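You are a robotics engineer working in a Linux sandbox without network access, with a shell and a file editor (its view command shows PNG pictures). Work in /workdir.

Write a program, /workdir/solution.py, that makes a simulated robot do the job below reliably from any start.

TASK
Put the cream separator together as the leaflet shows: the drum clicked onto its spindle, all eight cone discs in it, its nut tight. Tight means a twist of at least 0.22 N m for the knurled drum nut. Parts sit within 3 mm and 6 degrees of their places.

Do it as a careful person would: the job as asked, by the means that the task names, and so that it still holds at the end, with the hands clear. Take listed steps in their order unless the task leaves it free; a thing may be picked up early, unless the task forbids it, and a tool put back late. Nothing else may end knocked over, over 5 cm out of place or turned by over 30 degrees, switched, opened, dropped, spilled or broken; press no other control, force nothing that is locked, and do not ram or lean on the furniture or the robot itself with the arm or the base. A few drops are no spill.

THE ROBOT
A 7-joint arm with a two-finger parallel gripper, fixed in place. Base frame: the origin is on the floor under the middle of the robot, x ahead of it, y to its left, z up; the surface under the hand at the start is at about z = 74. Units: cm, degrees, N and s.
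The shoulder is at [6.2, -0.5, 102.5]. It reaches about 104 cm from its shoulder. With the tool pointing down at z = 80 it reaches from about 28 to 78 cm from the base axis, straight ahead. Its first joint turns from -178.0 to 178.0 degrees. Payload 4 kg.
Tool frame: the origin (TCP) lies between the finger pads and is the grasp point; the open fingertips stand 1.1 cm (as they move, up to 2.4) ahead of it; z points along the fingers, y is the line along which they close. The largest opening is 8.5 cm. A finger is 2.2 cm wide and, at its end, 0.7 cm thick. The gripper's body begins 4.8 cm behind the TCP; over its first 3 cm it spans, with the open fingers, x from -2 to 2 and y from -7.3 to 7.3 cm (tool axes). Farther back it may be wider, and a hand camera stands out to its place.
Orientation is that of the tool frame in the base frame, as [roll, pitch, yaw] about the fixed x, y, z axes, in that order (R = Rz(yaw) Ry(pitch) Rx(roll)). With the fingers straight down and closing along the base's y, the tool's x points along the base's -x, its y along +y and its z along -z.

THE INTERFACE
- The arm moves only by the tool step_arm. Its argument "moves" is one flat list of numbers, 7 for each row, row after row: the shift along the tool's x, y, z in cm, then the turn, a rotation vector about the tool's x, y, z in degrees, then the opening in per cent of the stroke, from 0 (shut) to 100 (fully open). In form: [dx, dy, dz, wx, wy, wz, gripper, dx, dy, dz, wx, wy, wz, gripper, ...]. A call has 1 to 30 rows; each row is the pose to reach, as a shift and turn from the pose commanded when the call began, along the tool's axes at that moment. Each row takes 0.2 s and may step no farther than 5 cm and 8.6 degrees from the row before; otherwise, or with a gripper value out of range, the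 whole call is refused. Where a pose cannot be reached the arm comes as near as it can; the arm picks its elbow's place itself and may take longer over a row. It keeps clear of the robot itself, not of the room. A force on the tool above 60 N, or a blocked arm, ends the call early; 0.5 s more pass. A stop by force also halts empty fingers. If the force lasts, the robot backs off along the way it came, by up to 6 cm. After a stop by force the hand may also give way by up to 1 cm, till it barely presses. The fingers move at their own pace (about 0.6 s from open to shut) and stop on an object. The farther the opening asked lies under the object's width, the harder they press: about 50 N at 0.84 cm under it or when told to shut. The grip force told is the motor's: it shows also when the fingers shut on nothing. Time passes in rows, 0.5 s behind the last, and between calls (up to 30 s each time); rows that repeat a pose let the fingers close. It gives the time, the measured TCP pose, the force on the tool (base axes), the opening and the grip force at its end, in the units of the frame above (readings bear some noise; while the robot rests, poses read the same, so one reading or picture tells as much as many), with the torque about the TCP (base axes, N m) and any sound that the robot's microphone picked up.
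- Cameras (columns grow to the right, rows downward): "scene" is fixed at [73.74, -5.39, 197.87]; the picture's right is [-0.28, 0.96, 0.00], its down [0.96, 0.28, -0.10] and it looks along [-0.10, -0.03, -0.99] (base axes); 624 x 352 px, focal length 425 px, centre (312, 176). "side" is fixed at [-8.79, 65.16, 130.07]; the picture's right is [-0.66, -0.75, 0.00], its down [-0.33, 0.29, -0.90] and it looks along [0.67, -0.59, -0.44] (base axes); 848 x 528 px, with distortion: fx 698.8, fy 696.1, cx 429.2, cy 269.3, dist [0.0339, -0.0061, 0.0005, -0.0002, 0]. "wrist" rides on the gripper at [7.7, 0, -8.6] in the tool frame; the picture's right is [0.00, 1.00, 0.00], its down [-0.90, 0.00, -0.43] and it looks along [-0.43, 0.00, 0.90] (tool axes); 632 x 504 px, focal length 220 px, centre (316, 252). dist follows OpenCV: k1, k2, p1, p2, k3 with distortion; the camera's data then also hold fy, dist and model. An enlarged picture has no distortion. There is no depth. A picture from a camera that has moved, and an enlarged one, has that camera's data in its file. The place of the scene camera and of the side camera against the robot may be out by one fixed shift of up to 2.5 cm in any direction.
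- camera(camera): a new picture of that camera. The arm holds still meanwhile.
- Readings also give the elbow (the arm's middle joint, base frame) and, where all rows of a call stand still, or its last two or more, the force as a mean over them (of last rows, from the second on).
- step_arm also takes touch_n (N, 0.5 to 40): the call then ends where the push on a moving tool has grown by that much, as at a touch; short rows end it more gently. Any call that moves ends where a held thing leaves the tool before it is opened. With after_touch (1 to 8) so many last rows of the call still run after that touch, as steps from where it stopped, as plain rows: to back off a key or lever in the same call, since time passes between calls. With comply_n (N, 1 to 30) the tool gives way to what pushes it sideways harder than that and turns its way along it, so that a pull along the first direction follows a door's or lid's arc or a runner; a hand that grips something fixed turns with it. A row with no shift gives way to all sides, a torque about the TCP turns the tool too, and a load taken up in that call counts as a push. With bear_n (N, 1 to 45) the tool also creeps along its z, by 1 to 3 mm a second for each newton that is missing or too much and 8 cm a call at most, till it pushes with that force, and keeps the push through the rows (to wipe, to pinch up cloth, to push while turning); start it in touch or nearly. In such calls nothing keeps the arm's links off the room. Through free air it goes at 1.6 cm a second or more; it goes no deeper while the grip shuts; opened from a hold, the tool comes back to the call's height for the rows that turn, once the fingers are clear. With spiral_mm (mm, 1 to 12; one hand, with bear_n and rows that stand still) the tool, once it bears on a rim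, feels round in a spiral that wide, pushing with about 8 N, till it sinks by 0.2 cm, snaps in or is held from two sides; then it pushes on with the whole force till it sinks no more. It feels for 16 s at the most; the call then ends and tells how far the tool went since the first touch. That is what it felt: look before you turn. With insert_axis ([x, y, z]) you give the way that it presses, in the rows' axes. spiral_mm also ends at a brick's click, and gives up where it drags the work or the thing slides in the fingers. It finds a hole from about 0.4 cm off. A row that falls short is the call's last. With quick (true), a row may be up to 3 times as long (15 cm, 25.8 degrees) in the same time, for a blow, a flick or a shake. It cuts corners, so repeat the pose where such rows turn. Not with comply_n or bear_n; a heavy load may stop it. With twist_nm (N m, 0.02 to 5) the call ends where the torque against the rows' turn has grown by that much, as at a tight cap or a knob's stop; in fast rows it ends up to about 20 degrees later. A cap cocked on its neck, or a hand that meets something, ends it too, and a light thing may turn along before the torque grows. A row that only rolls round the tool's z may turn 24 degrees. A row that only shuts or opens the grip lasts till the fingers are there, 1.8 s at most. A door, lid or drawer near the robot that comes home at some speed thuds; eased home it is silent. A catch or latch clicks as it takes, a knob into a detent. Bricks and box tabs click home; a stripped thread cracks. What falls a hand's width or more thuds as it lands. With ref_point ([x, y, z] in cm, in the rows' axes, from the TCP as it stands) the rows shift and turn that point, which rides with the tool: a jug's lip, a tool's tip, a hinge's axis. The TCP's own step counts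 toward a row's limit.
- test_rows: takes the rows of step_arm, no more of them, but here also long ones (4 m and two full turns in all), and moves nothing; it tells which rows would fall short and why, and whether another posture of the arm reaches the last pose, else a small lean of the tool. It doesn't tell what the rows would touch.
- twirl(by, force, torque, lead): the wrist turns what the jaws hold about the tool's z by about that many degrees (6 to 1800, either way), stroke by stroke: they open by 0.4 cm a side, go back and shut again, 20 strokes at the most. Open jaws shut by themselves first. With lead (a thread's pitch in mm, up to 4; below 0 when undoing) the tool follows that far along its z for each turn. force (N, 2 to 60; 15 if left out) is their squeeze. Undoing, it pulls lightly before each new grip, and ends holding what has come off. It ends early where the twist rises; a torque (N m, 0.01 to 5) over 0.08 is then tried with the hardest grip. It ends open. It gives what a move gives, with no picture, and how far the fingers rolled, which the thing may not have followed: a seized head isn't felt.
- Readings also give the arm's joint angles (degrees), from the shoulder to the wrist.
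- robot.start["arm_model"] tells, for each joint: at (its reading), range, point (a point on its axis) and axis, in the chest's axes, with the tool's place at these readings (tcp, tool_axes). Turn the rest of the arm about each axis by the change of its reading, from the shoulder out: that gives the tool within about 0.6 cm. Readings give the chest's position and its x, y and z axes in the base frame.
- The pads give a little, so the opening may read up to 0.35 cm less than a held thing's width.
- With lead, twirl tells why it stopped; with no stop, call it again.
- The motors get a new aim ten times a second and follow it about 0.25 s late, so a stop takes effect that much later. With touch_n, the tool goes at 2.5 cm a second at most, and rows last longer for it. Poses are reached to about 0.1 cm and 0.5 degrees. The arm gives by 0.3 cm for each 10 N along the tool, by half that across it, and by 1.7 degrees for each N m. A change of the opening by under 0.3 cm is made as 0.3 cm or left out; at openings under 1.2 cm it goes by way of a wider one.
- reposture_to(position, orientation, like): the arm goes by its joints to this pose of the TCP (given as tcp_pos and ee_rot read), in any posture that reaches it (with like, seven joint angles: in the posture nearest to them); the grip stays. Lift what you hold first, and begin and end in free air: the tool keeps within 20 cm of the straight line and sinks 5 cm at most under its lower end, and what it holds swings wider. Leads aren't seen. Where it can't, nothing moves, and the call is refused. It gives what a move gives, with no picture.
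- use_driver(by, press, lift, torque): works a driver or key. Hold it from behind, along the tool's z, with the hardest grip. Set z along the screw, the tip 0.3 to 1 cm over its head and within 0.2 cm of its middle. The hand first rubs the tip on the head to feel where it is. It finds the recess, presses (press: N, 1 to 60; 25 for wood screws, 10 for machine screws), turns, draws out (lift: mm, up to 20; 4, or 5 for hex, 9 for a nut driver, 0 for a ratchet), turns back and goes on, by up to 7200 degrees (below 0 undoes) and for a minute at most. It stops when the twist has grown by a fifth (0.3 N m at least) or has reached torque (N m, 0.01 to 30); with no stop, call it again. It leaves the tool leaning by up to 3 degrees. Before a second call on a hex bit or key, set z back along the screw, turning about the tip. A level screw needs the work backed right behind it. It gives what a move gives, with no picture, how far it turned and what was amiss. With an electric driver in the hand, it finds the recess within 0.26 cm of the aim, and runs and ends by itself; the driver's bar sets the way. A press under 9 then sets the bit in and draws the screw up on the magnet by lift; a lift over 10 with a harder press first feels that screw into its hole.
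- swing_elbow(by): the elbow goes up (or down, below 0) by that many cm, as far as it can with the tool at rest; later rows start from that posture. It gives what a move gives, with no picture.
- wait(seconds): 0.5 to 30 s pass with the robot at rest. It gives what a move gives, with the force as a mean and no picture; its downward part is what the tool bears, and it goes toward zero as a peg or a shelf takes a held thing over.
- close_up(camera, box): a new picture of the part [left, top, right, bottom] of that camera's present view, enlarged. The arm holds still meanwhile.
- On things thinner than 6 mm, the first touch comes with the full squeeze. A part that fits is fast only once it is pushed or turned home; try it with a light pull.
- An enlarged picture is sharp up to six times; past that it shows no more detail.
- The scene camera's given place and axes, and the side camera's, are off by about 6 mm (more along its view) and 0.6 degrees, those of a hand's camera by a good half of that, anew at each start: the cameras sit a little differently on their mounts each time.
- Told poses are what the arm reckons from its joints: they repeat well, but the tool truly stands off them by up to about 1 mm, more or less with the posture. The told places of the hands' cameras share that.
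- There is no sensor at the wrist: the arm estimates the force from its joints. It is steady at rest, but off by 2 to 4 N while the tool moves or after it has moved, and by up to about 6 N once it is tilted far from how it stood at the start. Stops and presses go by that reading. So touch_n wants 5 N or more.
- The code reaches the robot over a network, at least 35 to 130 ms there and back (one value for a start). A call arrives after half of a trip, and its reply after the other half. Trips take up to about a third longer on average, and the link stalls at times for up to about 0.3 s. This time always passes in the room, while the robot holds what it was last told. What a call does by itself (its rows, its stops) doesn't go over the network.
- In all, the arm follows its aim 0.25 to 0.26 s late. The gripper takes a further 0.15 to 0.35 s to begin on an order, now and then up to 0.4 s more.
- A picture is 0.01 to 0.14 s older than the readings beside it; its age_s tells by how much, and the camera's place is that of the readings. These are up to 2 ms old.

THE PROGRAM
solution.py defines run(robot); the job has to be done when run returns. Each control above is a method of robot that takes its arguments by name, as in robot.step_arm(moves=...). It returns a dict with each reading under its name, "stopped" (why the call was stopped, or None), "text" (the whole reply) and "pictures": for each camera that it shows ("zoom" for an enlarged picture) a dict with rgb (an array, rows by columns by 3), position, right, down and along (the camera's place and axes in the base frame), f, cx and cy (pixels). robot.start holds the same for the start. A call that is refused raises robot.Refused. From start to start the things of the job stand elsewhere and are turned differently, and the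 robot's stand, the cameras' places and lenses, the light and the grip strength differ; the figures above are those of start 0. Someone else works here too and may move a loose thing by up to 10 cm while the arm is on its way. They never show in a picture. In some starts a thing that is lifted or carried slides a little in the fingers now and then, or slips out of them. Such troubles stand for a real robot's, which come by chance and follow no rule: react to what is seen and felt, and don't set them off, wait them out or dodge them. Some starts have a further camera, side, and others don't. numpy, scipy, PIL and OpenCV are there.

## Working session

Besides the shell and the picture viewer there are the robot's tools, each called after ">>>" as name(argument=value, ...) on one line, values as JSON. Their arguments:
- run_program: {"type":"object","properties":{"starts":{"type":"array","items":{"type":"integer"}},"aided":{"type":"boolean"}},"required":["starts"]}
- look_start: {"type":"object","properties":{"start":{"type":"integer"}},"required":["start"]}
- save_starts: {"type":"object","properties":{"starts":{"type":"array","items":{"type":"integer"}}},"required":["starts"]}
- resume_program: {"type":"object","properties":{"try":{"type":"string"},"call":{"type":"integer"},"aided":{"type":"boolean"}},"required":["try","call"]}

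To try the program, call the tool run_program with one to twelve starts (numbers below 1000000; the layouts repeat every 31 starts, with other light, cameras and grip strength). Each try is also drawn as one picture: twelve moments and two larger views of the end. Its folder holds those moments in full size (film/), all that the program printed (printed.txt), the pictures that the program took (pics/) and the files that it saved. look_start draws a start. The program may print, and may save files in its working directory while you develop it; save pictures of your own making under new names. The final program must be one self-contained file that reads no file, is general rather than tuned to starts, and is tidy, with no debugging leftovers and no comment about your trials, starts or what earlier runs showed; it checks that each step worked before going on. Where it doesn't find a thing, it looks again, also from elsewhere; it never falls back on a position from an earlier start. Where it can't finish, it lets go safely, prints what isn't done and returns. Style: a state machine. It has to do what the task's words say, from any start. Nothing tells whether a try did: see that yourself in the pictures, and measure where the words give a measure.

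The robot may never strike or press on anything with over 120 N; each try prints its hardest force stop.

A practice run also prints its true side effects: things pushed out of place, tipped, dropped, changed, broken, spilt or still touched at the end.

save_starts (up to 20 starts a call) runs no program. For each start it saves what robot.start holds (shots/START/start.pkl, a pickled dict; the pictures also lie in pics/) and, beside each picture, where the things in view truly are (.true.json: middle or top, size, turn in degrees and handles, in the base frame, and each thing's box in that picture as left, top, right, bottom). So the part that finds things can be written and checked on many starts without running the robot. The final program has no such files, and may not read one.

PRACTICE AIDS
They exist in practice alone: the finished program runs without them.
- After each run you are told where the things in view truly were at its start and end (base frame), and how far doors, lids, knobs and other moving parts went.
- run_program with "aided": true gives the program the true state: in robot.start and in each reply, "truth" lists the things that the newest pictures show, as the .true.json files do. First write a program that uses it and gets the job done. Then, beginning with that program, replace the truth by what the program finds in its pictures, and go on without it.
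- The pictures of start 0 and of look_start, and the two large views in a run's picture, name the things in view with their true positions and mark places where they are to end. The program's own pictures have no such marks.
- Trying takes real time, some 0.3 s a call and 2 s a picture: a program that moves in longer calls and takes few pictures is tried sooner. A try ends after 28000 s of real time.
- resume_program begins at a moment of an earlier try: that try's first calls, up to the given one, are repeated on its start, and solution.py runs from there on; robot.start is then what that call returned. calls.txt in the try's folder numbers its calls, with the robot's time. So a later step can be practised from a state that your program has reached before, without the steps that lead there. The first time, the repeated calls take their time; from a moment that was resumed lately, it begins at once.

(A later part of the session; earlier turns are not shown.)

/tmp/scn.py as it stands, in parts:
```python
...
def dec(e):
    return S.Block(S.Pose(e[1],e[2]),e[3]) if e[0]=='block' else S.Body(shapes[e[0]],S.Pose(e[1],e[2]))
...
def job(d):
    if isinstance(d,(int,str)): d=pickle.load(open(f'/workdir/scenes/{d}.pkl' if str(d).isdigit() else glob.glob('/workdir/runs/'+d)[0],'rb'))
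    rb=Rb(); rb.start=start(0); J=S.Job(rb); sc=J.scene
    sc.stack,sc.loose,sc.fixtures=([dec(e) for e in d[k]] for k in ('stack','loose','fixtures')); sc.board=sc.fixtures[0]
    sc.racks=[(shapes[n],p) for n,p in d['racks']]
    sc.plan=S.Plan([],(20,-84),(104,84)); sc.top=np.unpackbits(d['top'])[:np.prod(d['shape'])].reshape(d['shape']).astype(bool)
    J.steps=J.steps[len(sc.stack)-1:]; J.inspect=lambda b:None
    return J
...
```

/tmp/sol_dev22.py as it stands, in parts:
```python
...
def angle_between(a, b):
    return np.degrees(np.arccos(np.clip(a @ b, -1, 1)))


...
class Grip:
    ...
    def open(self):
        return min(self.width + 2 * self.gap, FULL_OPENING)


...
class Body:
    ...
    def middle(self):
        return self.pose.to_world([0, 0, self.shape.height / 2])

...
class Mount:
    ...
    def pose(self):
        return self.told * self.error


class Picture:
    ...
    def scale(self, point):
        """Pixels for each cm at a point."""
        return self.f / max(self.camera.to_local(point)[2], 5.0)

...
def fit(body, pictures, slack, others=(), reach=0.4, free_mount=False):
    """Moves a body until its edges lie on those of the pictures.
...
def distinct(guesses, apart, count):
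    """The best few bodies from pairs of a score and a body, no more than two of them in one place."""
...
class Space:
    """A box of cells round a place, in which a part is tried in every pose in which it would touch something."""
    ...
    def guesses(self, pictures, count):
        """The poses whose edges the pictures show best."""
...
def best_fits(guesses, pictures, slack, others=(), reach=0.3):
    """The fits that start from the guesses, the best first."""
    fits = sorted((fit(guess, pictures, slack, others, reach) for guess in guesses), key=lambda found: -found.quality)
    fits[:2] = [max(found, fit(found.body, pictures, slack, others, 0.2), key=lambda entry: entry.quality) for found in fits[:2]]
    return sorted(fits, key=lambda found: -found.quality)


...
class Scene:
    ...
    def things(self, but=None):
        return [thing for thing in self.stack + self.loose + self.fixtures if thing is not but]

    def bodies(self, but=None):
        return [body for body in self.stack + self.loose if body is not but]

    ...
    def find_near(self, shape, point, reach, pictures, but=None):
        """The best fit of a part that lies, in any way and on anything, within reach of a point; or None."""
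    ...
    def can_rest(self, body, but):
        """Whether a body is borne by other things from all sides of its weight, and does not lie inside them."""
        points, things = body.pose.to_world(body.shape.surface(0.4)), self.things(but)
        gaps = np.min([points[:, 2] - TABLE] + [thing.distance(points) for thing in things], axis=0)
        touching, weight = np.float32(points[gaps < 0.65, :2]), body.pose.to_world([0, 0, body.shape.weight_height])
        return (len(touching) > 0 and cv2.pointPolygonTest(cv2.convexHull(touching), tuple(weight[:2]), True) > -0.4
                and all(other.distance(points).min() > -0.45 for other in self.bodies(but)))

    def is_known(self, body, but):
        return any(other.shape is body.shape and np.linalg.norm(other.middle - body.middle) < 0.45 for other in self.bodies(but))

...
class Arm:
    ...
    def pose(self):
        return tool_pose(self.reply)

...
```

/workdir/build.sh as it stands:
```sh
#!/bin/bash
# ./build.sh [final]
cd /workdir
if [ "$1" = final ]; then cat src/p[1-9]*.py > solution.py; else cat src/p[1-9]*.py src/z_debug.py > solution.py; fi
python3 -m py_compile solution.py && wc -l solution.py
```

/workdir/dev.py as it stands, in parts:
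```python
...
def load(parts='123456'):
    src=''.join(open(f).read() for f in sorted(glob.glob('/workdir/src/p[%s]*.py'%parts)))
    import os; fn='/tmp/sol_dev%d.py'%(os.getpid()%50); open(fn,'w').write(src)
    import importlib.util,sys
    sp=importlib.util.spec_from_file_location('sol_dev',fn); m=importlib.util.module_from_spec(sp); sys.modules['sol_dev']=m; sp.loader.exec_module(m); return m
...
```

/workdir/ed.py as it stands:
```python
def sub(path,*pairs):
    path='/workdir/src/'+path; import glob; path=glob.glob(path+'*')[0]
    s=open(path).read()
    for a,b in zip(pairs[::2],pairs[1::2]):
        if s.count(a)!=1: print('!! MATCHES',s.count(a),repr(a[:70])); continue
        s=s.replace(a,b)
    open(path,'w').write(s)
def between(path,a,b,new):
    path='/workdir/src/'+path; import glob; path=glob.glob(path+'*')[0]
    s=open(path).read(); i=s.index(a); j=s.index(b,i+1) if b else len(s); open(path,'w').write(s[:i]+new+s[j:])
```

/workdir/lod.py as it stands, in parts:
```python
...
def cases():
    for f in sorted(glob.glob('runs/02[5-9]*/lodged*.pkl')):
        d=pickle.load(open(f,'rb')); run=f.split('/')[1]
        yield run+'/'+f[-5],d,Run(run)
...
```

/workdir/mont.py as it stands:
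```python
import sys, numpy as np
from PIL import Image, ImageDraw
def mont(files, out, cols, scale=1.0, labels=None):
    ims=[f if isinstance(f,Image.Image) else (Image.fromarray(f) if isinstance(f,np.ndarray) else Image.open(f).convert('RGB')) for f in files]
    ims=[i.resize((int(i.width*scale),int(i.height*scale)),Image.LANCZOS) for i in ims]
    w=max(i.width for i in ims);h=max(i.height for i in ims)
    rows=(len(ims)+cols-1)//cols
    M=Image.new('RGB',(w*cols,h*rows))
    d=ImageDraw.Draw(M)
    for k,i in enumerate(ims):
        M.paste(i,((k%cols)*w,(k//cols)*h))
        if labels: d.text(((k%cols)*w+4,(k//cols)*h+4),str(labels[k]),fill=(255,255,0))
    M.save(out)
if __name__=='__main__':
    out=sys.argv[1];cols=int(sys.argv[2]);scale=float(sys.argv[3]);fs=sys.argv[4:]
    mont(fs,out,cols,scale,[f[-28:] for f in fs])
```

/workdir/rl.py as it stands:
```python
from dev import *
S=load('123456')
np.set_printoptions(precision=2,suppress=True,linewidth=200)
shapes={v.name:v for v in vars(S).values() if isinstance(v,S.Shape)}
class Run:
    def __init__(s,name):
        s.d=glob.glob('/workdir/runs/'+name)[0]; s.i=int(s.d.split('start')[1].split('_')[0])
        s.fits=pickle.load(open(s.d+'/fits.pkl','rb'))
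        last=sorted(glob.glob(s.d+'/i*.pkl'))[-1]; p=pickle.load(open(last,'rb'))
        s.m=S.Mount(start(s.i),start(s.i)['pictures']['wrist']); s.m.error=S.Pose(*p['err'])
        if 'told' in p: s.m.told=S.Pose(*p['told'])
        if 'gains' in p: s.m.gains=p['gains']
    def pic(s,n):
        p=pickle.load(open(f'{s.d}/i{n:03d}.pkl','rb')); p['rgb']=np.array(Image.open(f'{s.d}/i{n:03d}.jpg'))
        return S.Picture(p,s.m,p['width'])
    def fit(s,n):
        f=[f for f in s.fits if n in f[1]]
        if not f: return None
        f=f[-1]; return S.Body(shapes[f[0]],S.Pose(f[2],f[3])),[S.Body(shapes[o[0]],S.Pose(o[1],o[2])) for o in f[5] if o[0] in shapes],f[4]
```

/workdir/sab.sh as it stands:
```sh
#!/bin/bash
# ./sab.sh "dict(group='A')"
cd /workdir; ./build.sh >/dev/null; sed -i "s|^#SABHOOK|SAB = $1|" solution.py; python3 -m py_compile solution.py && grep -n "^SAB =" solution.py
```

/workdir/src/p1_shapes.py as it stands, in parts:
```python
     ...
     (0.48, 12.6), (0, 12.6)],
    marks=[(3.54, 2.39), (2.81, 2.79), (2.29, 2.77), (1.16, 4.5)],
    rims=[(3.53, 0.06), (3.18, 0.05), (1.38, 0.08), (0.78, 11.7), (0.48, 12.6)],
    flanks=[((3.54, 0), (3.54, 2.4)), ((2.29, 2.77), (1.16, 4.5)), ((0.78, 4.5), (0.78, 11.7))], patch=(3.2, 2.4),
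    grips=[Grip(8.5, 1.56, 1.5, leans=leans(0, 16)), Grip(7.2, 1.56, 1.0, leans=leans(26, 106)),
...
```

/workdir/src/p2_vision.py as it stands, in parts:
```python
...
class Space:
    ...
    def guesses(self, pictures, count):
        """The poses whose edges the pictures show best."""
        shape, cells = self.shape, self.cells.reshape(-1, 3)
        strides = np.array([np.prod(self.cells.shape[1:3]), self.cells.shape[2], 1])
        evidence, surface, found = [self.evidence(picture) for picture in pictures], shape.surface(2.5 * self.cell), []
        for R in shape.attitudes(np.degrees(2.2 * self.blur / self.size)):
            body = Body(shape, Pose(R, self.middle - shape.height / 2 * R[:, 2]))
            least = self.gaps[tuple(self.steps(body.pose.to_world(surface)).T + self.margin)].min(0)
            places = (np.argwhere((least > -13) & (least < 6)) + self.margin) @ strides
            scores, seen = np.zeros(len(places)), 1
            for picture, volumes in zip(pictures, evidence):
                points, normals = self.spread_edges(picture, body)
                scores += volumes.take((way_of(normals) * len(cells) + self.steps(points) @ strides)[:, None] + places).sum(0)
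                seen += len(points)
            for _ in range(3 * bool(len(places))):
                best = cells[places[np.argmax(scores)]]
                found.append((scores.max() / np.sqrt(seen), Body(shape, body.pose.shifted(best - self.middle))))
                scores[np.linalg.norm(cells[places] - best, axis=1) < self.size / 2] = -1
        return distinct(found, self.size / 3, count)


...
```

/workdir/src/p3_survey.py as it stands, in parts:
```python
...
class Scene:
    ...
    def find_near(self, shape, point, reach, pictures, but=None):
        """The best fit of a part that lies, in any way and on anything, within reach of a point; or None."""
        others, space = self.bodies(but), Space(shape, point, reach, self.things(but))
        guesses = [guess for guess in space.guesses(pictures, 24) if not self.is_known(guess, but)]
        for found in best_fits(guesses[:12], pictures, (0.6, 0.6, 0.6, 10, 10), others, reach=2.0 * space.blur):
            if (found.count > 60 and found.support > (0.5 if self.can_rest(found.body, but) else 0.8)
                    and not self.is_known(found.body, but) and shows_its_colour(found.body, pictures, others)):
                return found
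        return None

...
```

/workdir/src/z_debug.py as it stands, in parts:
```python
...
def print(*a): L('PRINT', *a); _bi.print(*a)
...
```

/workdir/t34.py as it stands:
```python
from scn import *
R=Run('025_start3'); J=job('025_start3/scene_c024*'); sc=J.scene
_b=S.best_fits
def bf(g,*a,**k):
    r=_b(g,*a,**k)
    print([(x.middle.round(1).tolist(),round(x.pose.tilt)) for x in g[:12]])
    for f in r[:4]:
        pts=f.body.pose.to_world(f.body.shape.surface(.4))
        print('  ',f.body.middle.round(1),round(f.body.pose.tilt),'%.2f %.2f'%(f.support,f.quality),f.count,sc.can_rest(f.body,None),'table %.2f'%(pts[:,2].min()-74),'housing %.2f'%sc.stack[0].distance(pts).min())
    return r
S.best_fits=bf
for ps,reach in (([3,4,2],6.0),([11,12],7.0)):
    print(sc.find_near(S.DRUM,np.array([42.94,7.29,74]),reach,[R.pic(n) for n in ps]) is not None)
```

```bash
cd /workdir && python3 - <<'E'
from ed import *
sub('p1',"""    marks=[(3.54, 2.39), (2.81, 2.79), (2.29, 2.77), (1.16, 4.5)],
    rims=[(3.53, 0.06), (3.18, 0.05), (1.38, 0.08), (0.78, 11.7), (0.48, 12.6)],
    flanks=[((3.54, 0), (3.54, 2.4)), ((2.29, 2.77), (1.16, 4.5)), ((0.78, 4.5), (0.78, 11.7))], patch=(3.2, 2.4),""",
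"""    marks=[(3.57, 2.33), (2.83, 2.73), (2.31, 2.74), (1.18, 4.49)],
    rims=[(3.58, 0.13), (3.2, 0.13), (1.38, 0.13), (0.77, 11.74), (0.49, 12.64)],
    flanks=[((3.56, 0), (3.57, 2.4)), ((2.27, 2.8), (1.17, 4.54)), ((0.79, 4.5), (0.79, 11.7))], patch=(3.2, 2.4),""")
E
./build.sh && python3 t34.py; python3 t38.py | head -3 | cut -c1-200
```

```text
2286 solution.py
[([42.5, 9.4, 76.0], 111), ([42.0, 8.9, 76.5], 111), ([45.0, 3.8, 80.6], 21), ([43.5, 9.4, 80.1], 62), ([44.0, 3.8, 80.6], 14), ([43.0, 8.9, 79.1], 76), ([42.5, 2.8, 80.6], 28), ([46.6, 3.3, 80.6], 42), ([43.5, 5.8, 81.1], 21), ([44.5, 8.4, 77.0], 118), ([36.9, 10.9, 76.5], 97), ([36.9, 11.4, 78.0], 83)]
   [42.5  9.5 76.5] 106 0.74 0.45 851 True table 0.22 housing 0.89
   [42.5  9.6 76.5] 106 0.73 0.45 854 True table 0.21 housing 0.89
   [43.1  9.1 78.6] 80 0.41 0.23 904 True table -0.08 housing 1.13
   [44.9  8.7 76.6] 117 0.40 0.21 865 False table -0.68 housing -0.08
True
[([43.0, 9.9, 76.5], 104), ([42.5, 9.4, 76.0], 111), ([43.5, 8.9, 81.1], 48), ([43.5, 7.4, 80.6], 35), ([43.5, 7.9, 78.6], 138), ([45.0, 3.8, 81.1], 14), ([44.5, 4.8, 81.6], 7), ([46.1, 0.3, 79.6], 69), ([44.5, 8.4, 78.0], 132), ([46.1, 2.8, 81.1], 35), ([42.0, 8.9, 79.1], 69), ([41.5, 13.4, 77.0], 97)]
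   [42.7  9.6 76.4] 107 0.75 0.48 524 True table 0.12 housing 0.88
   [42.7  9.6 76.4] 107 0.76 0.47 523 True table 0.12 housing 0.88
   [45.8  0.4 79.1] 74 0.33 0.16 589 True table -0.07 housing 0.74
   [44.9  4.1 81. ] 15 0.33 0.15 697 True table 0.04 housing 0.48
True
38 [(106, 4), (0, 2), (107, 4), (0, 2), (107, 4), (0, 2), (107, 4), (0, 2), (107, 4), (0, 2), (107, 4), (107, 4), (106, 4), (107, 4), (107, 4), (0, 2), (107, 4), (0, 2), (107, 4), (0, 2), (107, 4), (0
support lying 0.89 upright 0.97  z lying 4.20 upright 0.05
3.58,2.33(0.95) 2.83,2.72(0.87) 2.31,2.73(0.94) 1.18,4.48(0.92) 3.58,0.13(0.76) 3.19,0.13(0.93) 1.39,0.13(0.92) 0.77,11.74(0.85) 0.49,12.64(0.78) F3.56-3.58(0.87) F2.27-1.17(0.84) F0.80-0.79(0.79)Traceback (most recent call last):
  File "/workdir/t38.py", line 50, in <module>
    print(*out,flush=True)
    ~~~~~^^^^^^^^^^^^^^^^^
BrokenPipeError: [Errno 32] Broken pipe
Exception ignored on flushing sys.stdout:
BrokenPipeError: [Errno 32] Broken pipe
```

```bash
cd /workdir && for k in 0 1 4 5 6; do echo start$k; cat runs/025_start$k/printed.txt | grep -v '^$' | tail -8 | cut -c1-160; ls runs/025_start$k/lodged*; done; ./sab.sh "dict(group='A', resume='/workdir/runs/025_start6/lodged2.pkl')"
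```

```text
start0
drop cone n 1 at r 2.3 on tube 1 []
drop cone n 1 at r 0.7 on tube 1 [(np.float64(4.1), np.float64(10.1), 178)]
drop cone n 1 at r 1.7 on tube 1 [(np.float64(5.2), np.float64(10.9), 123)]
runs/025_start0/lodged1.pkl
runs/025_start0/lodged2.pkl
start1
drop cone n 4 at r 0.1 on tube 4 [(np.float64(4.5), np.float64(8.1), 91)]
drop cone n 4 at r 0.2 on tube 4 []
drop cone n 4 at r 2.1 on tube 4 [(np.float64(4.9), np.float64(11.0), 23)]
runs/025_start1/lodged1.pkl
runs/025_start1/lodged2.pkl
start4
drop cone n 4 at r 0.6 on tube 4 []
drop cone n 4 at r 1.1 on tube 4 [(np.float64(4.9), np.float64(10.9), 41)]
drop cone n 4 at r 1.9 on tube 4 [(np.float64(4.6), np.float64(10.8), 164)]
runs/025_start4/lodged1.pkl
runs/025_start4/lodged2.pkl
start5
drop cone n 4 at r 2.1 on tube 4 []
drop cone n 4 at r 2.3 on tube 4 [(np.float64(5.0), np.float64(10.7), 125)]
drop cone n 4 at r 2.4 on tube 4 []
drop cone n 4 at r 0.3 on tube 4 []
drop neck n 4 at r 1.8 on tube 4 [(np.float64(4.7), np.float64(10.5), 157)]
runs/025_start5/lodged1.pkl
runs/025_start5/lodged2.pkl
start6
drop cone n 4 at r 1.3 on tube 4 []
drop cone n 4 at r 1.7 on tube 4 [(np.float64(4.1), np.float64(10.8), 69)]
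drop cone n 4 at r 1.7 on tube 4 [(np.float64(4.8), np.float64(10.8), 170)]
runs/025_start6/lodged1.pkl
runs/025_start6/lodged2.pkl
2181:SAB = None
2182:SAB = dict(group='A', resume='/workdir/runs/025_start6/lodged2.pkl')
```

>>> resume_program(try="025_start6", call=268)

```text
start 6: the program ran to its end; ended at 1422 s after 369 calls; force stops 0; side effects: none; picture: runs/027_start6/film.png
truly, at the start (base frame, cm): rubber ring middle [57.2, 39.8, 76.0], turned -92.0 degrees; cone disc middle [40.5, 50.8, 77.1], turned -92.0 degrees; cone disc middle [40.3, 42.3, 77.1], turned -92.0 degrees; cone disc middle [40.0, 33.8, 77.1], turned -92.0 degrees; cone disc middle [39.8, 25.3, 77.1], turned -92.0 degrees; cone disc middle [49.0, 50.5, 77.1], turned -92.0 degrees; cone disc middle [48.8, 42.0, 77.1], turned -92.0 degrees; cone disc middle [48.5, 33.5, 77.1], turned -92.0 degrees; cone disc middle [48.3, 25.0, 77.1], turned -92.0 degrees; necked disc middle [57.5, 50.3, 77.8], turned -92.0 degrees; drum hood middle [37.9, -12.0, 78.4], turned -151.0 degrees; milk spout middle [68.7, -0.7, 78.2], turned 156.0 degrees; cream spout middle [60.6, -28.9, 75.8], turned 87.0 degrees; float chamber middle [40.1, -29.1, 75.9], turned -67.0 degrees; float middle [69.0, 17.7, 75.1], turned 36.0 degrees; milk tank middle [51.2, -48.7, 78.2], turned 6.0 degrees
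truly, at the end (base frame, cm): rubber ring middle [53.3, 7.2, 82.8], turned -74.0 degrees; cone disc middle [53.4, 7.2, 88.5], turned -138.0 degrees; cone disc middle [53.4, 7.2, 87.2], turned 149.0 degrees; cone disc middle [53.4, 7.2, 86.0], turned -125.0 degrees; cone disc middle [53.4, 7.2, 84.8], turned -125.0 degrees; cone disc middle [53.4, 7.2, 86.6], turned -107.0 degrees; cone disc middle [53.4, 7.2, 87.9], turned -22.0 degrees; cone disc middle [53.4, 7.2, 85.4], turned -125.0 degrees; cone disc middle [53.4, 7.2, 84.1], turned -106.0 degrees; necked disc middle [53.4, 7.2, 89.9], turned -121.0 degrees; drum hood middle [53.3, 7.1, 87.4], turned -122.0 degrees; milk spout middle [68.7, -0.7, 78.2], turned 156.0 degrees; cream spout middle [60.6, -28.9, 75.8], turned 87.0 degrees; float chamber middle [40.1, -29.1, 75.9], turned -67.0 degrees; float middle [69.0, 17.7, 75.1], turned 36.0 degrees; milk tank middle [51.2, -48.7, 78.2], turned 6.0 degrees
search: the cone disc was not found
search: the cone disc was not found
search: the cone disc was not found
```

```bash
cd /workdir && grep -E "^(SEARCH|PRINT|PLAN|JUDGE|SURVEY|FINISH)|plan final|fit near|nothing near" runs/027_start6/log.txt | cut -c1-190 | head -90
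```

```text
SURVEY cone disc (c2)
  fit near 4s cone disc i[3, 4, 2] sup 0.99 q0.75 n280 p[38.5   1.36  2.2 ] rel[-15.02  -5.9    2.16] moved[ 0.53 -0.    2.2 ] tilt 177.4
SEARCH cone disc (c13)
  fit near 12s cone disc i[6, 7, 8] sup 0.80 q0.57 n309 p[49.76  4.26 11.9 ] rel[-3.77 -3.   11.87] moved[-3.77 -3.    0.32] tilt 169.3
PLAN cone disc (c25)
  plan final=False cone disc side 330 lean 116 r0 h0.2 tilt 169>50 | [ 54.85 -11.54  76.08] side 30 drop 0.0 rise 4.0 cost 10.6 15.4 cpu 2.1
PLAN cone disc (c54)
  plan final=True cone disc side 345 lean 0 r0 h1.9 tilt 0>0 | [53.53  7.26 85.59] side 15 drop 0.2 rise 8.9 cost 2.3 2.6 cpu 0.8
JUDGE cone disc (c77)
SEARCH cone disc (c77)
  nothing near [38.28 -2.07 74.  ]
  nothing near [65.6 17.2 74. ]
  nothing near [ 33.8 -37.4  74. ]
  nothing near [53.53  7.26 86.19]
PRINT search: the cone disc was not found
SURVEY cone disc (c104)
  fit near 4s cone disc i[41, 42, 40] sup 0.99 q0.76 n279 p[38.51  1.35  2.24] rel[-15.02  -5.91   2.21] moved[0.55 0.   2.24] tilt 177.6
SEARCH cone disc (c116)
  fit near 8s cone disc i[44, 45, 46] sup 0.55 q0.22 n214 p[37.77  1.12  2.58] rel[-15.76  -6.14   2.54] moved[-0.33  3.18  2.58] tilt 138.6
  nothing near [37.09  0.86 75.76]
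  nothing near [65.6 17.4 74. ]
  nothing near [ 34.1 -48.8  74. ]
  nothing near [53.53  7.26 86.19]
PRINT search: the cone disc was not found
SURVEY cone disc (c151)
  fit near 2s cone disc i[62, 61, 63] sup 1.00 q0.78 n325 p[38.51  1.35  2.22] rel[-15.02  -5.91   2.18] moved[0.38 0.01 2.22] tilt 177.3
SEARCH cone disc (c164)
  nothing near [53.53  7.26 86.19]
PRINT search: the cone disc was not found
SURVEY cone disc (c172)
  fit near 2s cone disc i[70, 71, 69] sup 1.00 q0.79 n318 p[38.52  1.34  2.22] rel[-15.    -5.92   2.18] moved[ 0.4  -0.04  2.22] tilt 177.8
SEARCH cone disc (c184)
  fit near 11s cone disc i[73, 74, 75] sup 0.54 q0.34 n411 p[58.61  8.74 10.51] rel[ 5.08  1.48 10.47] moved[ 5.08  1.48 -1.68] tilt 63.3
  fit near 4s cone disc i[76, 77, 78] sup 0.83 q0.46 n406 p[58.61  8.8  10.52] rel[ 5.08  1.53 10.48] moved[ 0.95  0.32 -0.49] tilt 62.2
PLAN cone disc (c196)
  plan final=False cone disc side 0 lean -52 r0 h0.2 tilt 62>20 | [ 53.92 -11.86  74.93] side 300 drop 0.0 rise 4.0 cost 10.6 12.7 cpu 4.4
PLAN cone disc (c223)
  plan final=True cone disc side 345 lean 0 r0 h1.9 tilt 0>0 | [53.53  7.26 86.19] side 15 drop 0.2 rise 8.3 cost 2.3 2.6 cpu 0.9
JUDGE cone disc (c246)
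PLAN cone disc (c252)
  plan final=False cone disc side 90 lean 132 r0 h0.2 tilt 180>60 | [ 55.19 -11.35  76.36] side 30 drop 0.4 rise 4.0 cost 5.3 20.3 cpu 1.4
PLAN cone disc (c281)
  plan final=True cone disc side 345 lean 0 r0 h1.9 tilt 0>0 | [53.53  7.26 86.79] side 15 drop 0.2 rise 7.7 cost 2.3 2.6 cpu 0.9
JUDGE cone disc (c302)
PLAN cone disc (c302)
  plan final=True cone disc side 60 lean 0 r0 h0.2 tilt 0>0 | [53.53  7.26 87.39] side 15 drop 0.2 rise 7.1 cost 0.5 0.7 cpu 0.5
JUDGE cone disc (c325)
PLAN necked disc (c325)
  plan final=True necked disc side 45 lean 8 r0 h2.8 tilt 0>0 | [53.53  7.26 87.99] side 15 drop 0.0 rise 6.5 cost 0.7 0.6 cpu 0.3
JUDGE necked disc (c346)
PLAN drum hood (c346)
  plan final=True drum hood side 345 lean 0 r0 h8.2 tilt 0>0 | [53.53  7.26 83.14] side 15 drop 0.0 rise 11.3 cost 0.5 0.5 cpu 0.6
JUDGE drum hood (c368)
FINISH  (c368)
```

```bash
cd /workdir && cat scn.py rl.py show.py | head -90; sed -n '/SEARCH cone disc (c77)/,/SURVEY/p' runs/027_start6/log.txt | cut -c1-150 | tail -12; ls runs/027_start6/scene*
```

```text
"""scene cache: dump(scene)->dict, job(S,dict)->Job"""
from rl import *
def enc(t):
    return ('block',t.pose.R,t.pose.p,t.size) if type(t).__name__=='Block' else (t.shape.name,t.pose.R,t.pose.p)
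def dump(sc,steps=None):
    return dict(stack=[enc(t) for t in sc.stack],loose=[enc(t) for t in sc.loose],fixtures=[enc(t) for t in sc.fixtures],top=np.packbits(sc.top),shape=sc.top.shape,racks=[(s.name,p) for s,p in sc.racks])
def dec(e):
    return S.Block(S.Pose(e[1],e[2]),e[3]) if e[0]=='block' else S.Body(shapes[e[0]],S.Pose(e[1],e[2]))
class Rb:
    def wait(s,**k): return s.start
    def camera(s,**k): return s.start
def job(d):
    if isinstance(d,(int,str)): d=pickle.load(open(f'/workdir/scenes/{d}.pkl' if str(d).isdigit() else glob.glob('/workdir/runs/'+d)[0],'rb'))
    rb=Rb(); rb.start=start(0); J=S.Job(rb); sc=J.scene
    sc.stack,sc.loose,sc.fixtures=([dec(e) for e in d[k]] for k in ('stack','loose','fixtures')); sc.board=sc.fixtures[0]
    sc.racks=[(shapes[n],p) for n,p in d['racks']]
    sc.plan=S.Plan([],(20,-84),(104,84)); sc.top=np.unpackbits(d['top'])[:np.prod(d['shape'])].reshape(d['shape']).astype(bool)
    J.steps=J.steps[len(sc.stack)-1:]; J.inspect=lambda b:None
    return J
if __name__=='__main__':
    import sys
    for name in sys.argv[1:]:
        sc=S.Scene()
        if name.isdigit():
            i=int(name); ps=ovs(S,i); sc.lay_out(ps); H=sc.plan.standing(S.HOUSING,74)[0][0]; H=S.fit(H,ps,(1,1,.1,.01,.01),reach=.8,free_mount=True).body; H.pose=S.upright(*H.pose.p,180); sc.stack=[H]
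        else:
            R=Run(name); i=R.i%31; ps=[R.pic(n) for n in range(1,5)]; H=R.fit(5)[0]; H.pose=S.upright(*H.pose.p,180); sc.stack=[H]
        sc.lay_out(ps)
        for sh in S.SEARCH_ORDER: sc.find_standing(sh,8 if sh is S.DISC else 1)
        sc.find_fixtures(); miss=[sh for sh in S.SEARCH_ORDER if sum(b.shape is sh for b in sc.loose)<(8 if sh is S.DISC else 1)]
        sc.find_fallen(list(miss)); print(i,len(sc.loose),flush=True)
        pickle.dump(dump(sc),open(f'scenes/{i}.pkl','wb'))
from dev import *
S=load('123456')
np.set_printoptions(precision=2,suppress=True,linewidth=200)
shapes={v.name:v for v in vars(S).values() if isinstance(v,S.Shape)}
class Run:
    def __init__(s,name):
        s.d=glob.glob('/workdir/runs/'+name)[0]; s.i=int(s.d.split('start')[1].split('_')[0])
        s.fits=pickle.load(open(s.d+'/fits.pkl','rb'))
        last=sorted(glob.glob(s.d+'/i*.pkl'))[-1]; p=pickle.load(open(last,'rb'))
        s.m=S.Mount(start(s.i),start(s.i)['pictures']['wrist']); s.m.error=S.Pose(*p['err'])
        if 'told' in p: s.m.told=S.Pose(*p['told'])
        if 'gains' in p: s.m.gains=p['gains']
    def pic(s,n):
        p=pickle.load(open(f'{s.d}/i{n:03d}.pkl','rb')); p['rgb']=np.array(Image.open(f'{s.d}/i{n:03d}.jpg'))
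        return S.Picture(p,s.m,p['width'])
    def fit(s,n):
        f=[f for f in s.fits if n in f[1]]
        if not f: return None
        f=f[-1]; return S.Body(shapes[f[0]],S.Pose(f[2],f[3])),[S.Body(shapes[o[0]],S.Pose(o[1],o[2])) for o in f[5] if o[0] in shapes],f[4]
"""show.py RUN n1 n2 a:b ... : the program's pictures with the fits drawn in"""
from rl import *
import sys
R=Run(sys.argv[1]); ims=[];L=[]
ns=[a for a in sys.argv[2:] if not a.startswith('-')]
for n in [n for a in ns for n in (range(int(a.split(':')[0]),int(a.split(':')[1])+1) if ':' in a else [int(a)])]:
    try: p=R.pic(n)
    except FileNotFoundError: continue
    f=R.fit(n)
    if f and '-raw' not in sys.argv: ims.append(overlay(S,p,[f[0]],f[1])); L.append('%d %s %.2f'%(n,f[0].shape.name,f[2]))
    else: ims.append(p.rgb); L.append(n)
cols=min(len(ims),4 if len(ims)>6 or len(ims)==4 else 3)
mont(ims,'v/a.png',cols,1 if len(ims)<3 else .8 if cols==3 else .65,L)
  c94 t766 step_10  p[ 25.05 -40.49  14.85] e[ 0.04  0.   -0.01] 0.2 F[0 0 0] w3.92/0 q[-64  24   8 111 -17  38  51] 
  nothing near [ 33.8 -37.4  74. ]
  c96 t780 step_30  p[51.33  7.74 25.71] e[-0.01  0.02  0.01] 0.3 F[-1 -1  0] w3.92/0 q[ 12  17  -1  97   6  57 -29] 
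  c97 t782 step_6  p[49.42 15.61 27.02] e[-0.04 -0.03 -0.03] 0.1 F[ 1  0 -1] w3.92/0 q[ 22  16  -3  96   9  59 -40] mean force: [0.27, -0.05, -1.16]
  c99 t784 step_11  p[47.96  6.4  28.24] e[ 0.   -0.01  0.02] 0.2 F[-1  0  0] w3.92/0 q[  5   9  -4 102   1  56  -1] mean force: [-0.81, -0.29, -0.84]
  c101 t788 step_11  p[52.15 -1.93 26.97] e[ 0.01  0.02 -0.08] 0.2 F[ 0 -1 -1] w3.92/0 q[-10  16  -4  96  -7  58  39] 
  nothing near [53.53  7.26 86.19]
PRINT search: the cone disc was not found
RECOVER cone disc (c102)
  c103 t800 step_2  p[52.15 -1.93 27.01] e[ 0.    0.01 -0.02] 0.3 F[ 0 -1 -1] w3.92/0 q[-10  16  -4  96  -7  58  39] mean force: [-0.22, -0.92, -1.41]
  c104 t802 step_2 {'touch_n': 15} p[52.19 -1.94 29.99] e[ 0.04 -0.01 -0.01] 0.0 F[ 0  0 -1] w3.92/0 q[-10  15  -4  92  -7  64  38] 
SURVEY cone disc (c104)
runs/027_start6/scene_c013.pkl
runs/027_start6/scene_c025.pkl
runs/027_start6/scene_c054.pkl
runs/027_start6/scene_c116.pkl
runs/027_start6/scene_c164.pkl
runs/027_start6/scene_c184.pkl
runs/027_start6/scene_c196.pkl
runs/027_start6/scene_c223.pkl
runs/027_start6/scene_c252.pkl
runs/027_start6/scene_c281.pkl
runs/027_start6/scene_c302.pkl
runs/027_start6/scene_c325.pkl
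runs/027_start6/scene_c346.pkl
```

```bash
cd /workdir && python3 show.py 027_start6 35:37 56:58 65:67 73:75 -raw
```

```text
(no output)
```

View /workdir/v/a.png

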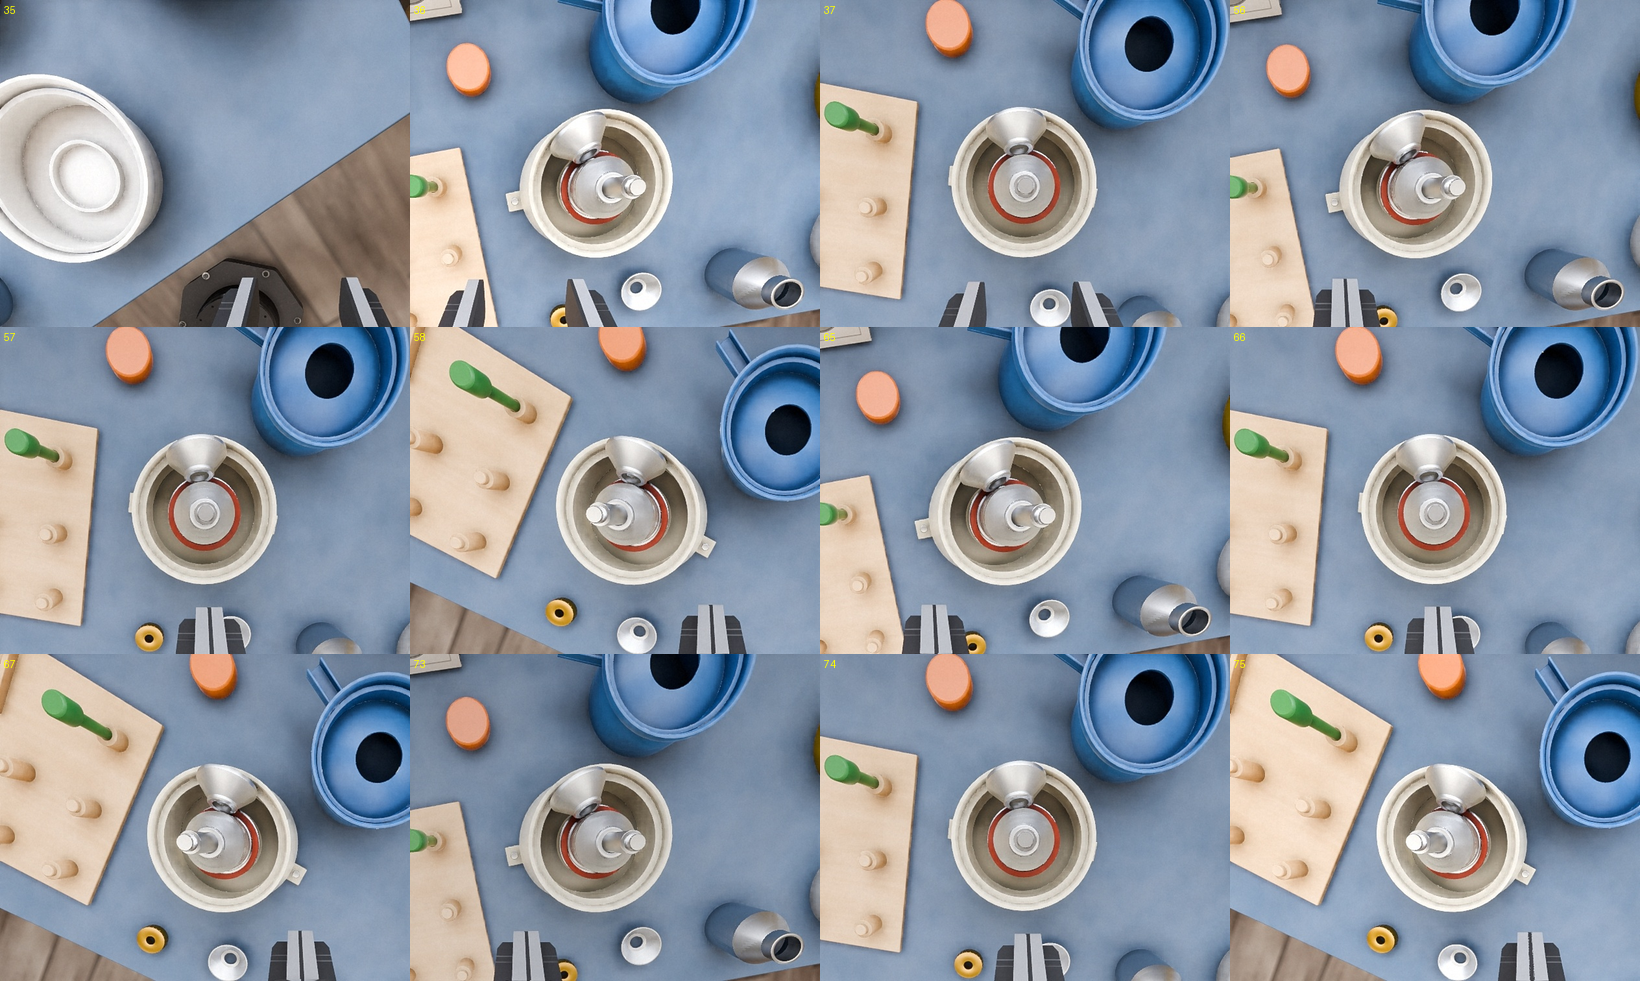

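```bash
cd /workdir && cat > t39.py <<'E'
from scn import *
R=Run('027_start6'); J=job('027_start6/scene_c164*'); sc=J.scene
T=R.fit(78)[0]; print(T.middle,T.pose.tilt)
_b=S.best_fits
def bf(g,*a,**k):
    r=_b(g,*a,**k)
    print(' guesses',[(round(np.linalg.norm(x.middle-T.middle),1),round(S.angle_between(x.pose.axis,T.pose.axis))) for x in g])
    for f in r[:4]:
        print('  ',f.body.middle.round(1),round(f.body.pose.tilt),'%.2f %.2f'%(f.support,f.quality),f.count,sc.can_rest(f.body,None))
    return r
S.best_fits=bf
for ps in ([36,37,38],[56,57,58],[65,66,67],[73,74,75]):
    P=[R.pic(n) for n in ps]
    f=S.fit(T,P,(.6,.6,.6,10,10),sc.bodies(),.3); print(ps,'true fit %.2f %.2f'%(f.support,f.quality), P[0].scale(T.middle))
    print(sc.find_near(S.DISC,np.array([53.53,7.26,86.19]),7,P) is not None)
E
python3 t39.py 2>&1 | sed 's/np.float64//g'
```

```text
[57.68  8.53 85.07] 62.242356798110606
[36, 37, 38] true fit 0.62 0.37 17.319601591258518
 guesses [((12.3), 41), ((11.0), 41), ((9.4), 41), ((12.3), 45), ((9.2), 38), ((7.1), 61), ((10.1), 45), ((9.1), 28), ((5.7), 61), ((9.3), 88), ((10.6), 88), ((8.6), 38)]
   [49.3  6.9 84.5] 103 0.38 0.18 304 True
   [49.1  6.9 82.5] 101 0.35 0.14 278 True
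   [49.1  6.1 83.1] 92 0.34 0.13 321 True
   [60.4  2.7 82.6] 109 0.32 0.12 318 False
False
[56, 57, 58] true fit 0.55 0.35 17.309872193821402
 guesses [((12.3), 41), ((10.1), 41), ((9.1), 41), ((9.2), 38), ((12.3), 45), ((7.4), 61), ((6.0), 81), ((9.1), 28), ((10.3), 61), ((8.9), 30), ((8.8), 34), ((10.6), 88)]
   [49.1  6.4 84.2] 93 0.43 0.18 323 True
   [48.9  6.9 82.4] 103 0.39 0.17 268 True
   [49.3  6.2 82.9] 98 0.32 0.14 301 True
   [49.3  7.9 83.4] 97 0.34 0.13 304 True
False
[65, 66, 67] true fit 0.57 0.34 17.265849844949717
 guesses [((12.1), 45), ((12.3), 41), ((10.1), 41), ((10.1), 45), ((9.2), 38), ((8.7), 34), ((8.6), 45), ((9.1), 41), ((6.0), 81), ((9.4), 38), ((9.0), 30), ((8.5), 38)]
   [49.7  6.2 84.1] 101 0.41 0.19 299 True
   [49.1  7.9 84. ] 96 0.38 0.16 314 True
   [49.5  8.3 83.1] 107 0.32 0.15 281 True
   [55.7 14.2 84.7] 112 0.27 0.14 353 True
False
[73, 74, 75] true fit 0.54 0.33 17.33226007998829
 guesses [((9.2), 38), ((12.1), 41), ((8.4), 40), ((6.0), 81), ((8.6), 45), ((12.3), 45), ((5.6), 88), ((7.6), 104), ((10.1), 41), ((5.6), 81), ((8.5), 41), ((0.9), 5)]
   [57.7  8.5 85. ] 63 0.54 0.34 411 True
   [49.5  7.5 83.6] 108 0.42 0.18 284 True
   [49.3  9.4 84.2] 93 0.35 0.15 323 True
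   [49.5  8.5 83.4] 105 0.35 0.15 288 True
True
```

```bash
cd /workdir && cat lod.py t35.py; cat dev.py | head -40
```

```text
from scn import *
import os
def cases():
    for f in sorted(glob.glob('runs/02[5-9]*/lodged*.pkl')):
        d=pickle.load(open(f,'rb')); run=f.split('/')[1]
        yield run+'/'+f[-5],d,Run(run)
if __name__=='__main__':
    ims=[];L=[]
    for name,d,R in cases():
        ims.append(R.pic(d['pics'][0]).rgb); L.append('%s t%d'%(name[4:],d['new']['tilt'])); print(name,d['pics'],d['new'],d['call'])
    mont(ims,'v/a.png',4,.62,L)
from lod import *
import sys
sel=eval(sys.argv[1]); ims=[];L=[]; prev={}; out={}
_b=S.best_fits
def bf(g,*a,**k):
    r=_b(g,*a,**k); T=np.array(cur['new']['centre'])
    print('   rank',[i for i,x in enumerate(g) if np.linalg.norm(x.middle-T)<1.3 and abs(x.pose.tilt-cur['new']['tilt'])<25],[('%.1f'%np.linalg.norm(f.body.middle-T),round(f.body.pose.tilt),'%.2f %.2f'%(f.support,f.quality)) for f in r[:4]]); return r
S.best_fits=bf
for name,d,R in cases():
    cur=d; J=job(d); sc=J.scene; sh=shapes[d['new']['name']]
    if name[-1]=='2' and prev.get(name[:-1]): sc.loose.append(prev[name[:-1]])
    ps=[R.pic(d['pics'][i]) for i in sel]; t=time.process_time()
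    f=sc.find_near(sh,sc.stack[0].pose.p+10*S.UP,7.0,ps); dt=time.process_time()-t
    if not f: print(name,'NONE',d['new']['tilt']); continue
    print(name,'err',f.body.middle-d['new']['centre'],'tilt %.0f/%d sup %.2f q %.2f n%d %.0fs'%(f.body.pose.tilt,d['new']['tilt'],f.support,f.quality,f.count,dt),flush=True)
    prev[name[:-1]]=f.body; out[name]=enc(f.body)
    ims.append(overlay(S,ps[0],[f.body],sc.bodies())); L.append(name)
mont(ims,'v/a.png',4,.62,L); pickle.dump(out,open('lodged_fits%s.pkl'%len(sel),'wb'))
import glob, pickle, json, time
from PIL import Image
from mont import mont
def load(parts='123456'):
    src=''.join(open(f).read() for f in sorted(glob.glob('/workdir/src/p[%s]*.py'%parts)))
    import os; fn='/tmp/sol_dev%d.py'%(os.getpid()%50); open(fn,'w').write(src)
    import importlib.util,sys
    sp=importlib.util.spec_from_file_location('sol_dev',fn); m=importlib.util.module_from_spec(sp); sys.modules['sol_dev']=m; sp.loader.exec_module(m); return m
import numpy as np, cv2
def start(i): return pickle.load(open(f'/workdir/shots/{i%31}/start.pkl','rb'))
def pic(S,path,mount,w=None):
    p=pickle.load(open(path+'.pkl','rb')); p['rgb']=np.array(Image.open(path+'.png').convert('RGB'))
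    return S.Picture(p,mount,p['width'] if w is None else w)
def ovs(S,i):
    m=S.Mount(start(i),start(i)['pictures']['wrist']); d=glob.glob(f'/workdir/runs/00[67]_start{i}')[0]
    return [pic(S,f'{d}/ov{k}',m) for k in range(3)]
def truth(i):
    T={}
    for c in ('scene','side','wrist'):
        for t in json.load(open(f'/workdir/shots/{i%31}/pics/000_{c}.true.json'))['things']: T[(t['name'],tuple(t['centre']))]=t
    return list(T.values())
def overlay(S,p,bodies,others=(),k=1,img=None,col=(255,0,255)):
    if img is None:
        img=cv2.resize(p.rgb,None,fx=k,fy=k,interpolation=cv2.INTER_CUBIC).copy()
        e=cv2.morphologyEx(cv2.resize(p.free,None,fx=k,fy=k),cv2.MORPH_GRADIENT,np.ones((2,2)))>0; img[e]=(0,255,255)
    for b in bodies:
        pts,_=S.visible_edges(p,b,[o for o in others if o is not b])
        for u in p.project(pts): cv2.circle(img,tuple(int(round(x)) for x in (u+.5)*k-.5),1,col,-1)
    return img
```

```bash
cd /workdir && cat > t40.py <<'E'
from lod import *
F=pickle.load(open('lodged_fits3.pkl','rb'))
C=[]
prev={}
for name,d,R in cases():
    J=job(d); sc=J.scene; sh=shapes[d['new']['name']]
    if name[-1]=='2' and name[:-1]+'1' in F: sc.loose.append(dec(F[name[:-1]+'1']))
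    if name in F: C.append((name,sc,dec(F[name]),[R.pic(n) for n in d['pics'][:3]]))
R=Run('027_start6'); sc=job('027_start6/scene_c164*').scene; T=R.fit(78)[0]
for ps in ([36,37,38],[56,57,58],[65,66,67],[73,74,75]): C.append((str(ps[0]),sc,T,[R.pic(n) for n in ps]))
_d=S.distinct; raw=[]
def dd(found,apart,count): raw[:]=found; return _d(found,apart,count)
S.distinct=dd
def one(found,apart,count):
    ch=[]
    for _,g in sorted(found,key=lambda e:-e[0]):
        if len(ch)<count and all(np.linalg.norm(g.middle-o.middle)>=apart or S.angle_between(g.pose.axis,o.pose.axis)>35 for o in ch): ch.append(g)
    return ch
out=[]
for name,sc,T,P in C:
    sp=S.Space(T.shape,sc.stack[0].pose.p+12*S.UP,7.0,sc.things()); sp.guesses(P,24)
    def rank(G): 
        G=[g for g in G if not sc.is_known(g,None)]
        return next((i for i,g in enumerate(G) if np.linalg.norm(g.middle-T.middle)<1.1 and S.angle_between(g.pose.axis,T.pose.axis)<22),None)
    ok=[e for e in raw if sc.can_rest(e[1],None)] if 0 else None
    print(name,len(raw),rank(_d(raw,sp.size/3,80)),rank(_d(raw,sp.size/2,80)),rank(_d(raw,sp.size*.8,80)),rank(one(raw,sp.size*.8,80)),'best %.2f true %.2f'%(max(e[0] for e in raw),max([e[0] for e in raw if rank([e[1]]) is not None]+[0])),flush=True)
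E
python3 t40.py
```

```text
025_start0/1 1353 0 0 0 0 best 6.77 true 6.77
025_start0/2 1353 0 0 0 0 best 4.28 true 4.28
025_start1/1 1353 3 3 2 1 best 3.29 true 3.10
025_start1/2 1353 0 0 0 0 best 6.25 true 6.25
025_start4/1 1353 0 0 0 0 best 5.73 true 5.73
025_start4/2 1353 0 0 0 0 best 7.61 true 7.61
025_start5/1 1353 0 0 0 0 best 3.76 true 3.76
025_start5/2 1581 0 0 0 0 best 6.37 true 6.37
025_start6/1 1353 6 5 3 2 best 3.16 true 2.91
025_start6/2 1353 0 0 0 0 best 7.58 true 7.58
36 1353 22 21 15 9 best 3.43 true 2.62
56 1353 28 21 18 11 best 3.42 true 2.54
65 1353 27 25 17 9 best 3.18 true 2.48
73 1353 5 5 4 3 best 3.13 true 2.88
```

```bash
cd /workdir && python3 - <<'E'
from ed import *
sub('p2',"return distinct(found, self.size / 3, count)","return distinct(found, 2.2, count)")
sub('p3',"space.guesses(pictures, 24) if not","space.guesses(pictures, 36) if not","best_fits(guesses[:12], pictures","best_fits(guesses[:24], pictures",
 "found.support > (0.5 if self.can_rest","found.support > (0.47 if self.can_rest")
E
(python3 t39.py 2>&1 | grep -v guesses) & python3 t35.py "[0,1,2]" | grep -v rank; wait; python3 t34.py | grep -v '^\[('
```

```text
[57.68  8.53 85.07] 62.242356798110606
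[36, 37, 38] true fit 0.62 0.37 17.319601591258518
   [57.7  8.5 85. ] 63 0.61 0.36 412 True
   [55.7 13.3 86.3] 114 0.35 0.18 373 True
   [49.5  8.4 83. ] 108 0.36 0.16 282 True
   [58.8  8.7 85.2] 14 0.31 0.16 404 True
True
[56, 57, 58] true fit 0.55 0.35 17.309872193821402
   [57.6  8.5 84.9] 64 0.59 0.36 414 True
   [48.6  7.8 84.1] 79 0.44 0.19 341 False
   [49.   8.6 84.1] 92 0.41 0.18 332 True
   [58.8  8.8 84.9] 10 0.33 0.17 393 True
True
[65, 66, 67] true fit 0.57 0.34 17.265849844949717
   [57.7  8.5 85. ] 63 0.57 0.35 410 True
   [57.7  8.5 85. ] 63 0.56 0.34 412 True
   [49.   8.6 84.1] 92 0.41 0.17 332 True
   [54.9 14.1 85.1] 119 0.31 0.17 368 True
True
[73, 74, 75] true fit 0.54 0.33 17.33226007998829
   [57.7  8.5 85. ] 63 0.54 0.34 411 True
   [57.7  8.5 85. ] 63 0.55 0.34 413 True
   [49.8  5.9 83.9] 104 0.39 0.17 295 True
   [49.3  9.4 84.2] 93 0.35 0.15 323 True
True
025_start0/1 err [ 0.09 -0.07 -0.01] tilt 178/178 sup 0.90 q 0.64 n295 11s
025_start0/2 err [ 0.08 -0.07 -0.02] tilt 121/123 sup 0.72 q 0.39 n336 12s
025_start1/1 err [-0.34  0.05  0.01] tilt 103/91 sup 0.60 q 0.30 n293 13s
025_start1/2 err [-0.18 -0.02  0.13] tilt 23/23 sup 0.94 q 0.66 n382 13s
025_start4/1 err [-0.03  0.06  0.08] tilt 41/41 sup 0.89 q 0.59 n405 12s
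025_start4/2 err [0.04 0.12 0.1 ] tilt 163/164 sup 0.85 q 0.64 n305 13s
025_start5/1 err [ 0.04 -0.15  0.07] tilt 125/125 sup 0.87 q 0.57 n323 12s
025_start5/2 err [-0.06 -0.14  0.13] tilt 156/157 sup 0.95 q 0.62 n317 14s
025_start6/1 err [ 0.11  0.08 -0.05] tilt 69/69 sup 0.91 q 0.59 n408 12s
025_start6/2 err [ 0.17  0.1  -0.  ] tilt 169/170 sup 0.85 q 0.61 n305 13s
   [42.5  9.5 76.5] 106 0.74 0.45 851 True table 0.22 housing 0.89
   [42.5  9.6 76.5] 106 0.73 0.45 854 True table 0.21 housing 0.89
   [43.1  9.1 78.6] 80 0.41 0.23 904 True table -0.08 housing 1.13
   [43.3 10.2 80.4] 116 0.43 0.22 903 False table 3.12 housing 0.04
True
   [42.7  9.6 76.4] 107 0.75 0.48 524 True table 0.12 housing 0.88
   [42.7  9.6 76.4] 107 0.76 0.47 523 True table 0.12 housing 0.88
   [45.8  0.4 79.1] 74 0.33 0.16 589 True table -0.07 housing 0.74
   [43.5 10.3 79.2] 114 0.36 0.16 533 False table 2.17 housing 0.04
True
```

```bash
cd /workdir && ./sab.sh "dict(group='A', resume='/workdir/runs/025_start5/lodged2.pkl')"
```

```text
2181:SAB = None
2182:SAB = dict(group='A', resume='/workdir/runs/025_start5/lodged2.pkl')
```

>>> resume_program(try="025_start5", call=306)

```text
start 5: the program ran to its end; ended at 2205 s after 802 calls; force stops 0; side effects: none; picture: runs/028_start5/film.png
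truly, at the start (base frame, cm): rubber ring middle [58.0, 33.6, 76.0], turned -94.0 degrees; cone disc middle [41.7, 45.2, 77.1], turned -94.0 degrees; cone disc middle [41.1, 36.7, 77.1], turned -94.0 degrees; cone disc middle [40.6, 28.2, 77.1], turned -94.0 degrees; cone disc middle [40.1, 19.7, 77.1], turned -94.0 degrees; cone disc middle [50.1, 44.7, 77.1], turned -94.0 degrees; cone disc middle [49.6, 36.2, 77.1], turned -94.0 degrees; cone disc middle [49.1, 27.7, 77.1], turned -94.0 degrees; cone disc middle [48.6, 19.2, 77.1], turned -94.0 degrees; necked disc middle [58.6, 44.1, 77.8], turned -94.0 degrees; drum hood middle [41.4, -19.1, 78.4], turned -90.0 degrees; milk spout middle [68.5, -12.8, 78.2], turned -115.0 degrees; cream spout middle [72.9, -34.3, 75.8], turned 67.0 degrees; float chamber middle [44.8, -32.9, 75.9], turned -77.0 degrees; float middle [68.8, 11.9, 75.1], turned 0.0 degrees; milk tank middle [50.6, -53.3, 78.2], turned 172.0 degrees
truly, at the end (base frame, cm): rubber ring middle [58.3, 2.1, 82.8], turned -149.0 degrees; cone disc middle [44.9, 12.9, 75.1], turned -168.0 degrees; cone disc middle [46.0, -8.1, 75.1], turned 170.0 degrees; cone disc middle [58.4, 2.2, 86.0], turned -126.0 degrees; cone disc middle [58.4, 2.2, 84.8], turned -123.0 degrees; cone disc middle [58.6, 2.0, 91.1], turned 154.0 degrees; cone disc middle [57.3, 3.0, 91.3], turned -108.0 degrees; cone disc middle [58.4, 2.2, 85.4], turned -123.0 degrees; cone disc middle [58.4, 2.2, 84.2], turned -123.0 degrees; necked disc middle [53.2, -17.9, 75.8], turned -34.0 degrees; drum hood middle [41.4, -19.1, 78.4], turned -90.0 degrees; milk spout middle [68.5, -12.8, 78.2], turned -115.0 degrees; cream spout middle [72.9, -34.3, 75.8], turned 67.0 degrees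; float chamber middle [44.4, -32.6, 75.9], turned -77.0 degrees; float middle [68.8, 11.9, 75.1], turned 0.0 degrees; milk tank middle [50.6, -53.3, 78.2], turned 172.0 degrees
set: the arm did not get to its place
set: the cone disc is not in the fingers
approach: the cone disc has moved
set: the cone disc catches on its way down
set: the cone disc catches on its way down
set: the cone disc catches on its way down
carry: the arm was stopped: stopped in row 12: the held thing left the tool; the commanded pose is now the measured one
set: the cone disc catches on its way down
set: the cone disc catches on its way down
not done: cone disc, necked disc, drum hood
```

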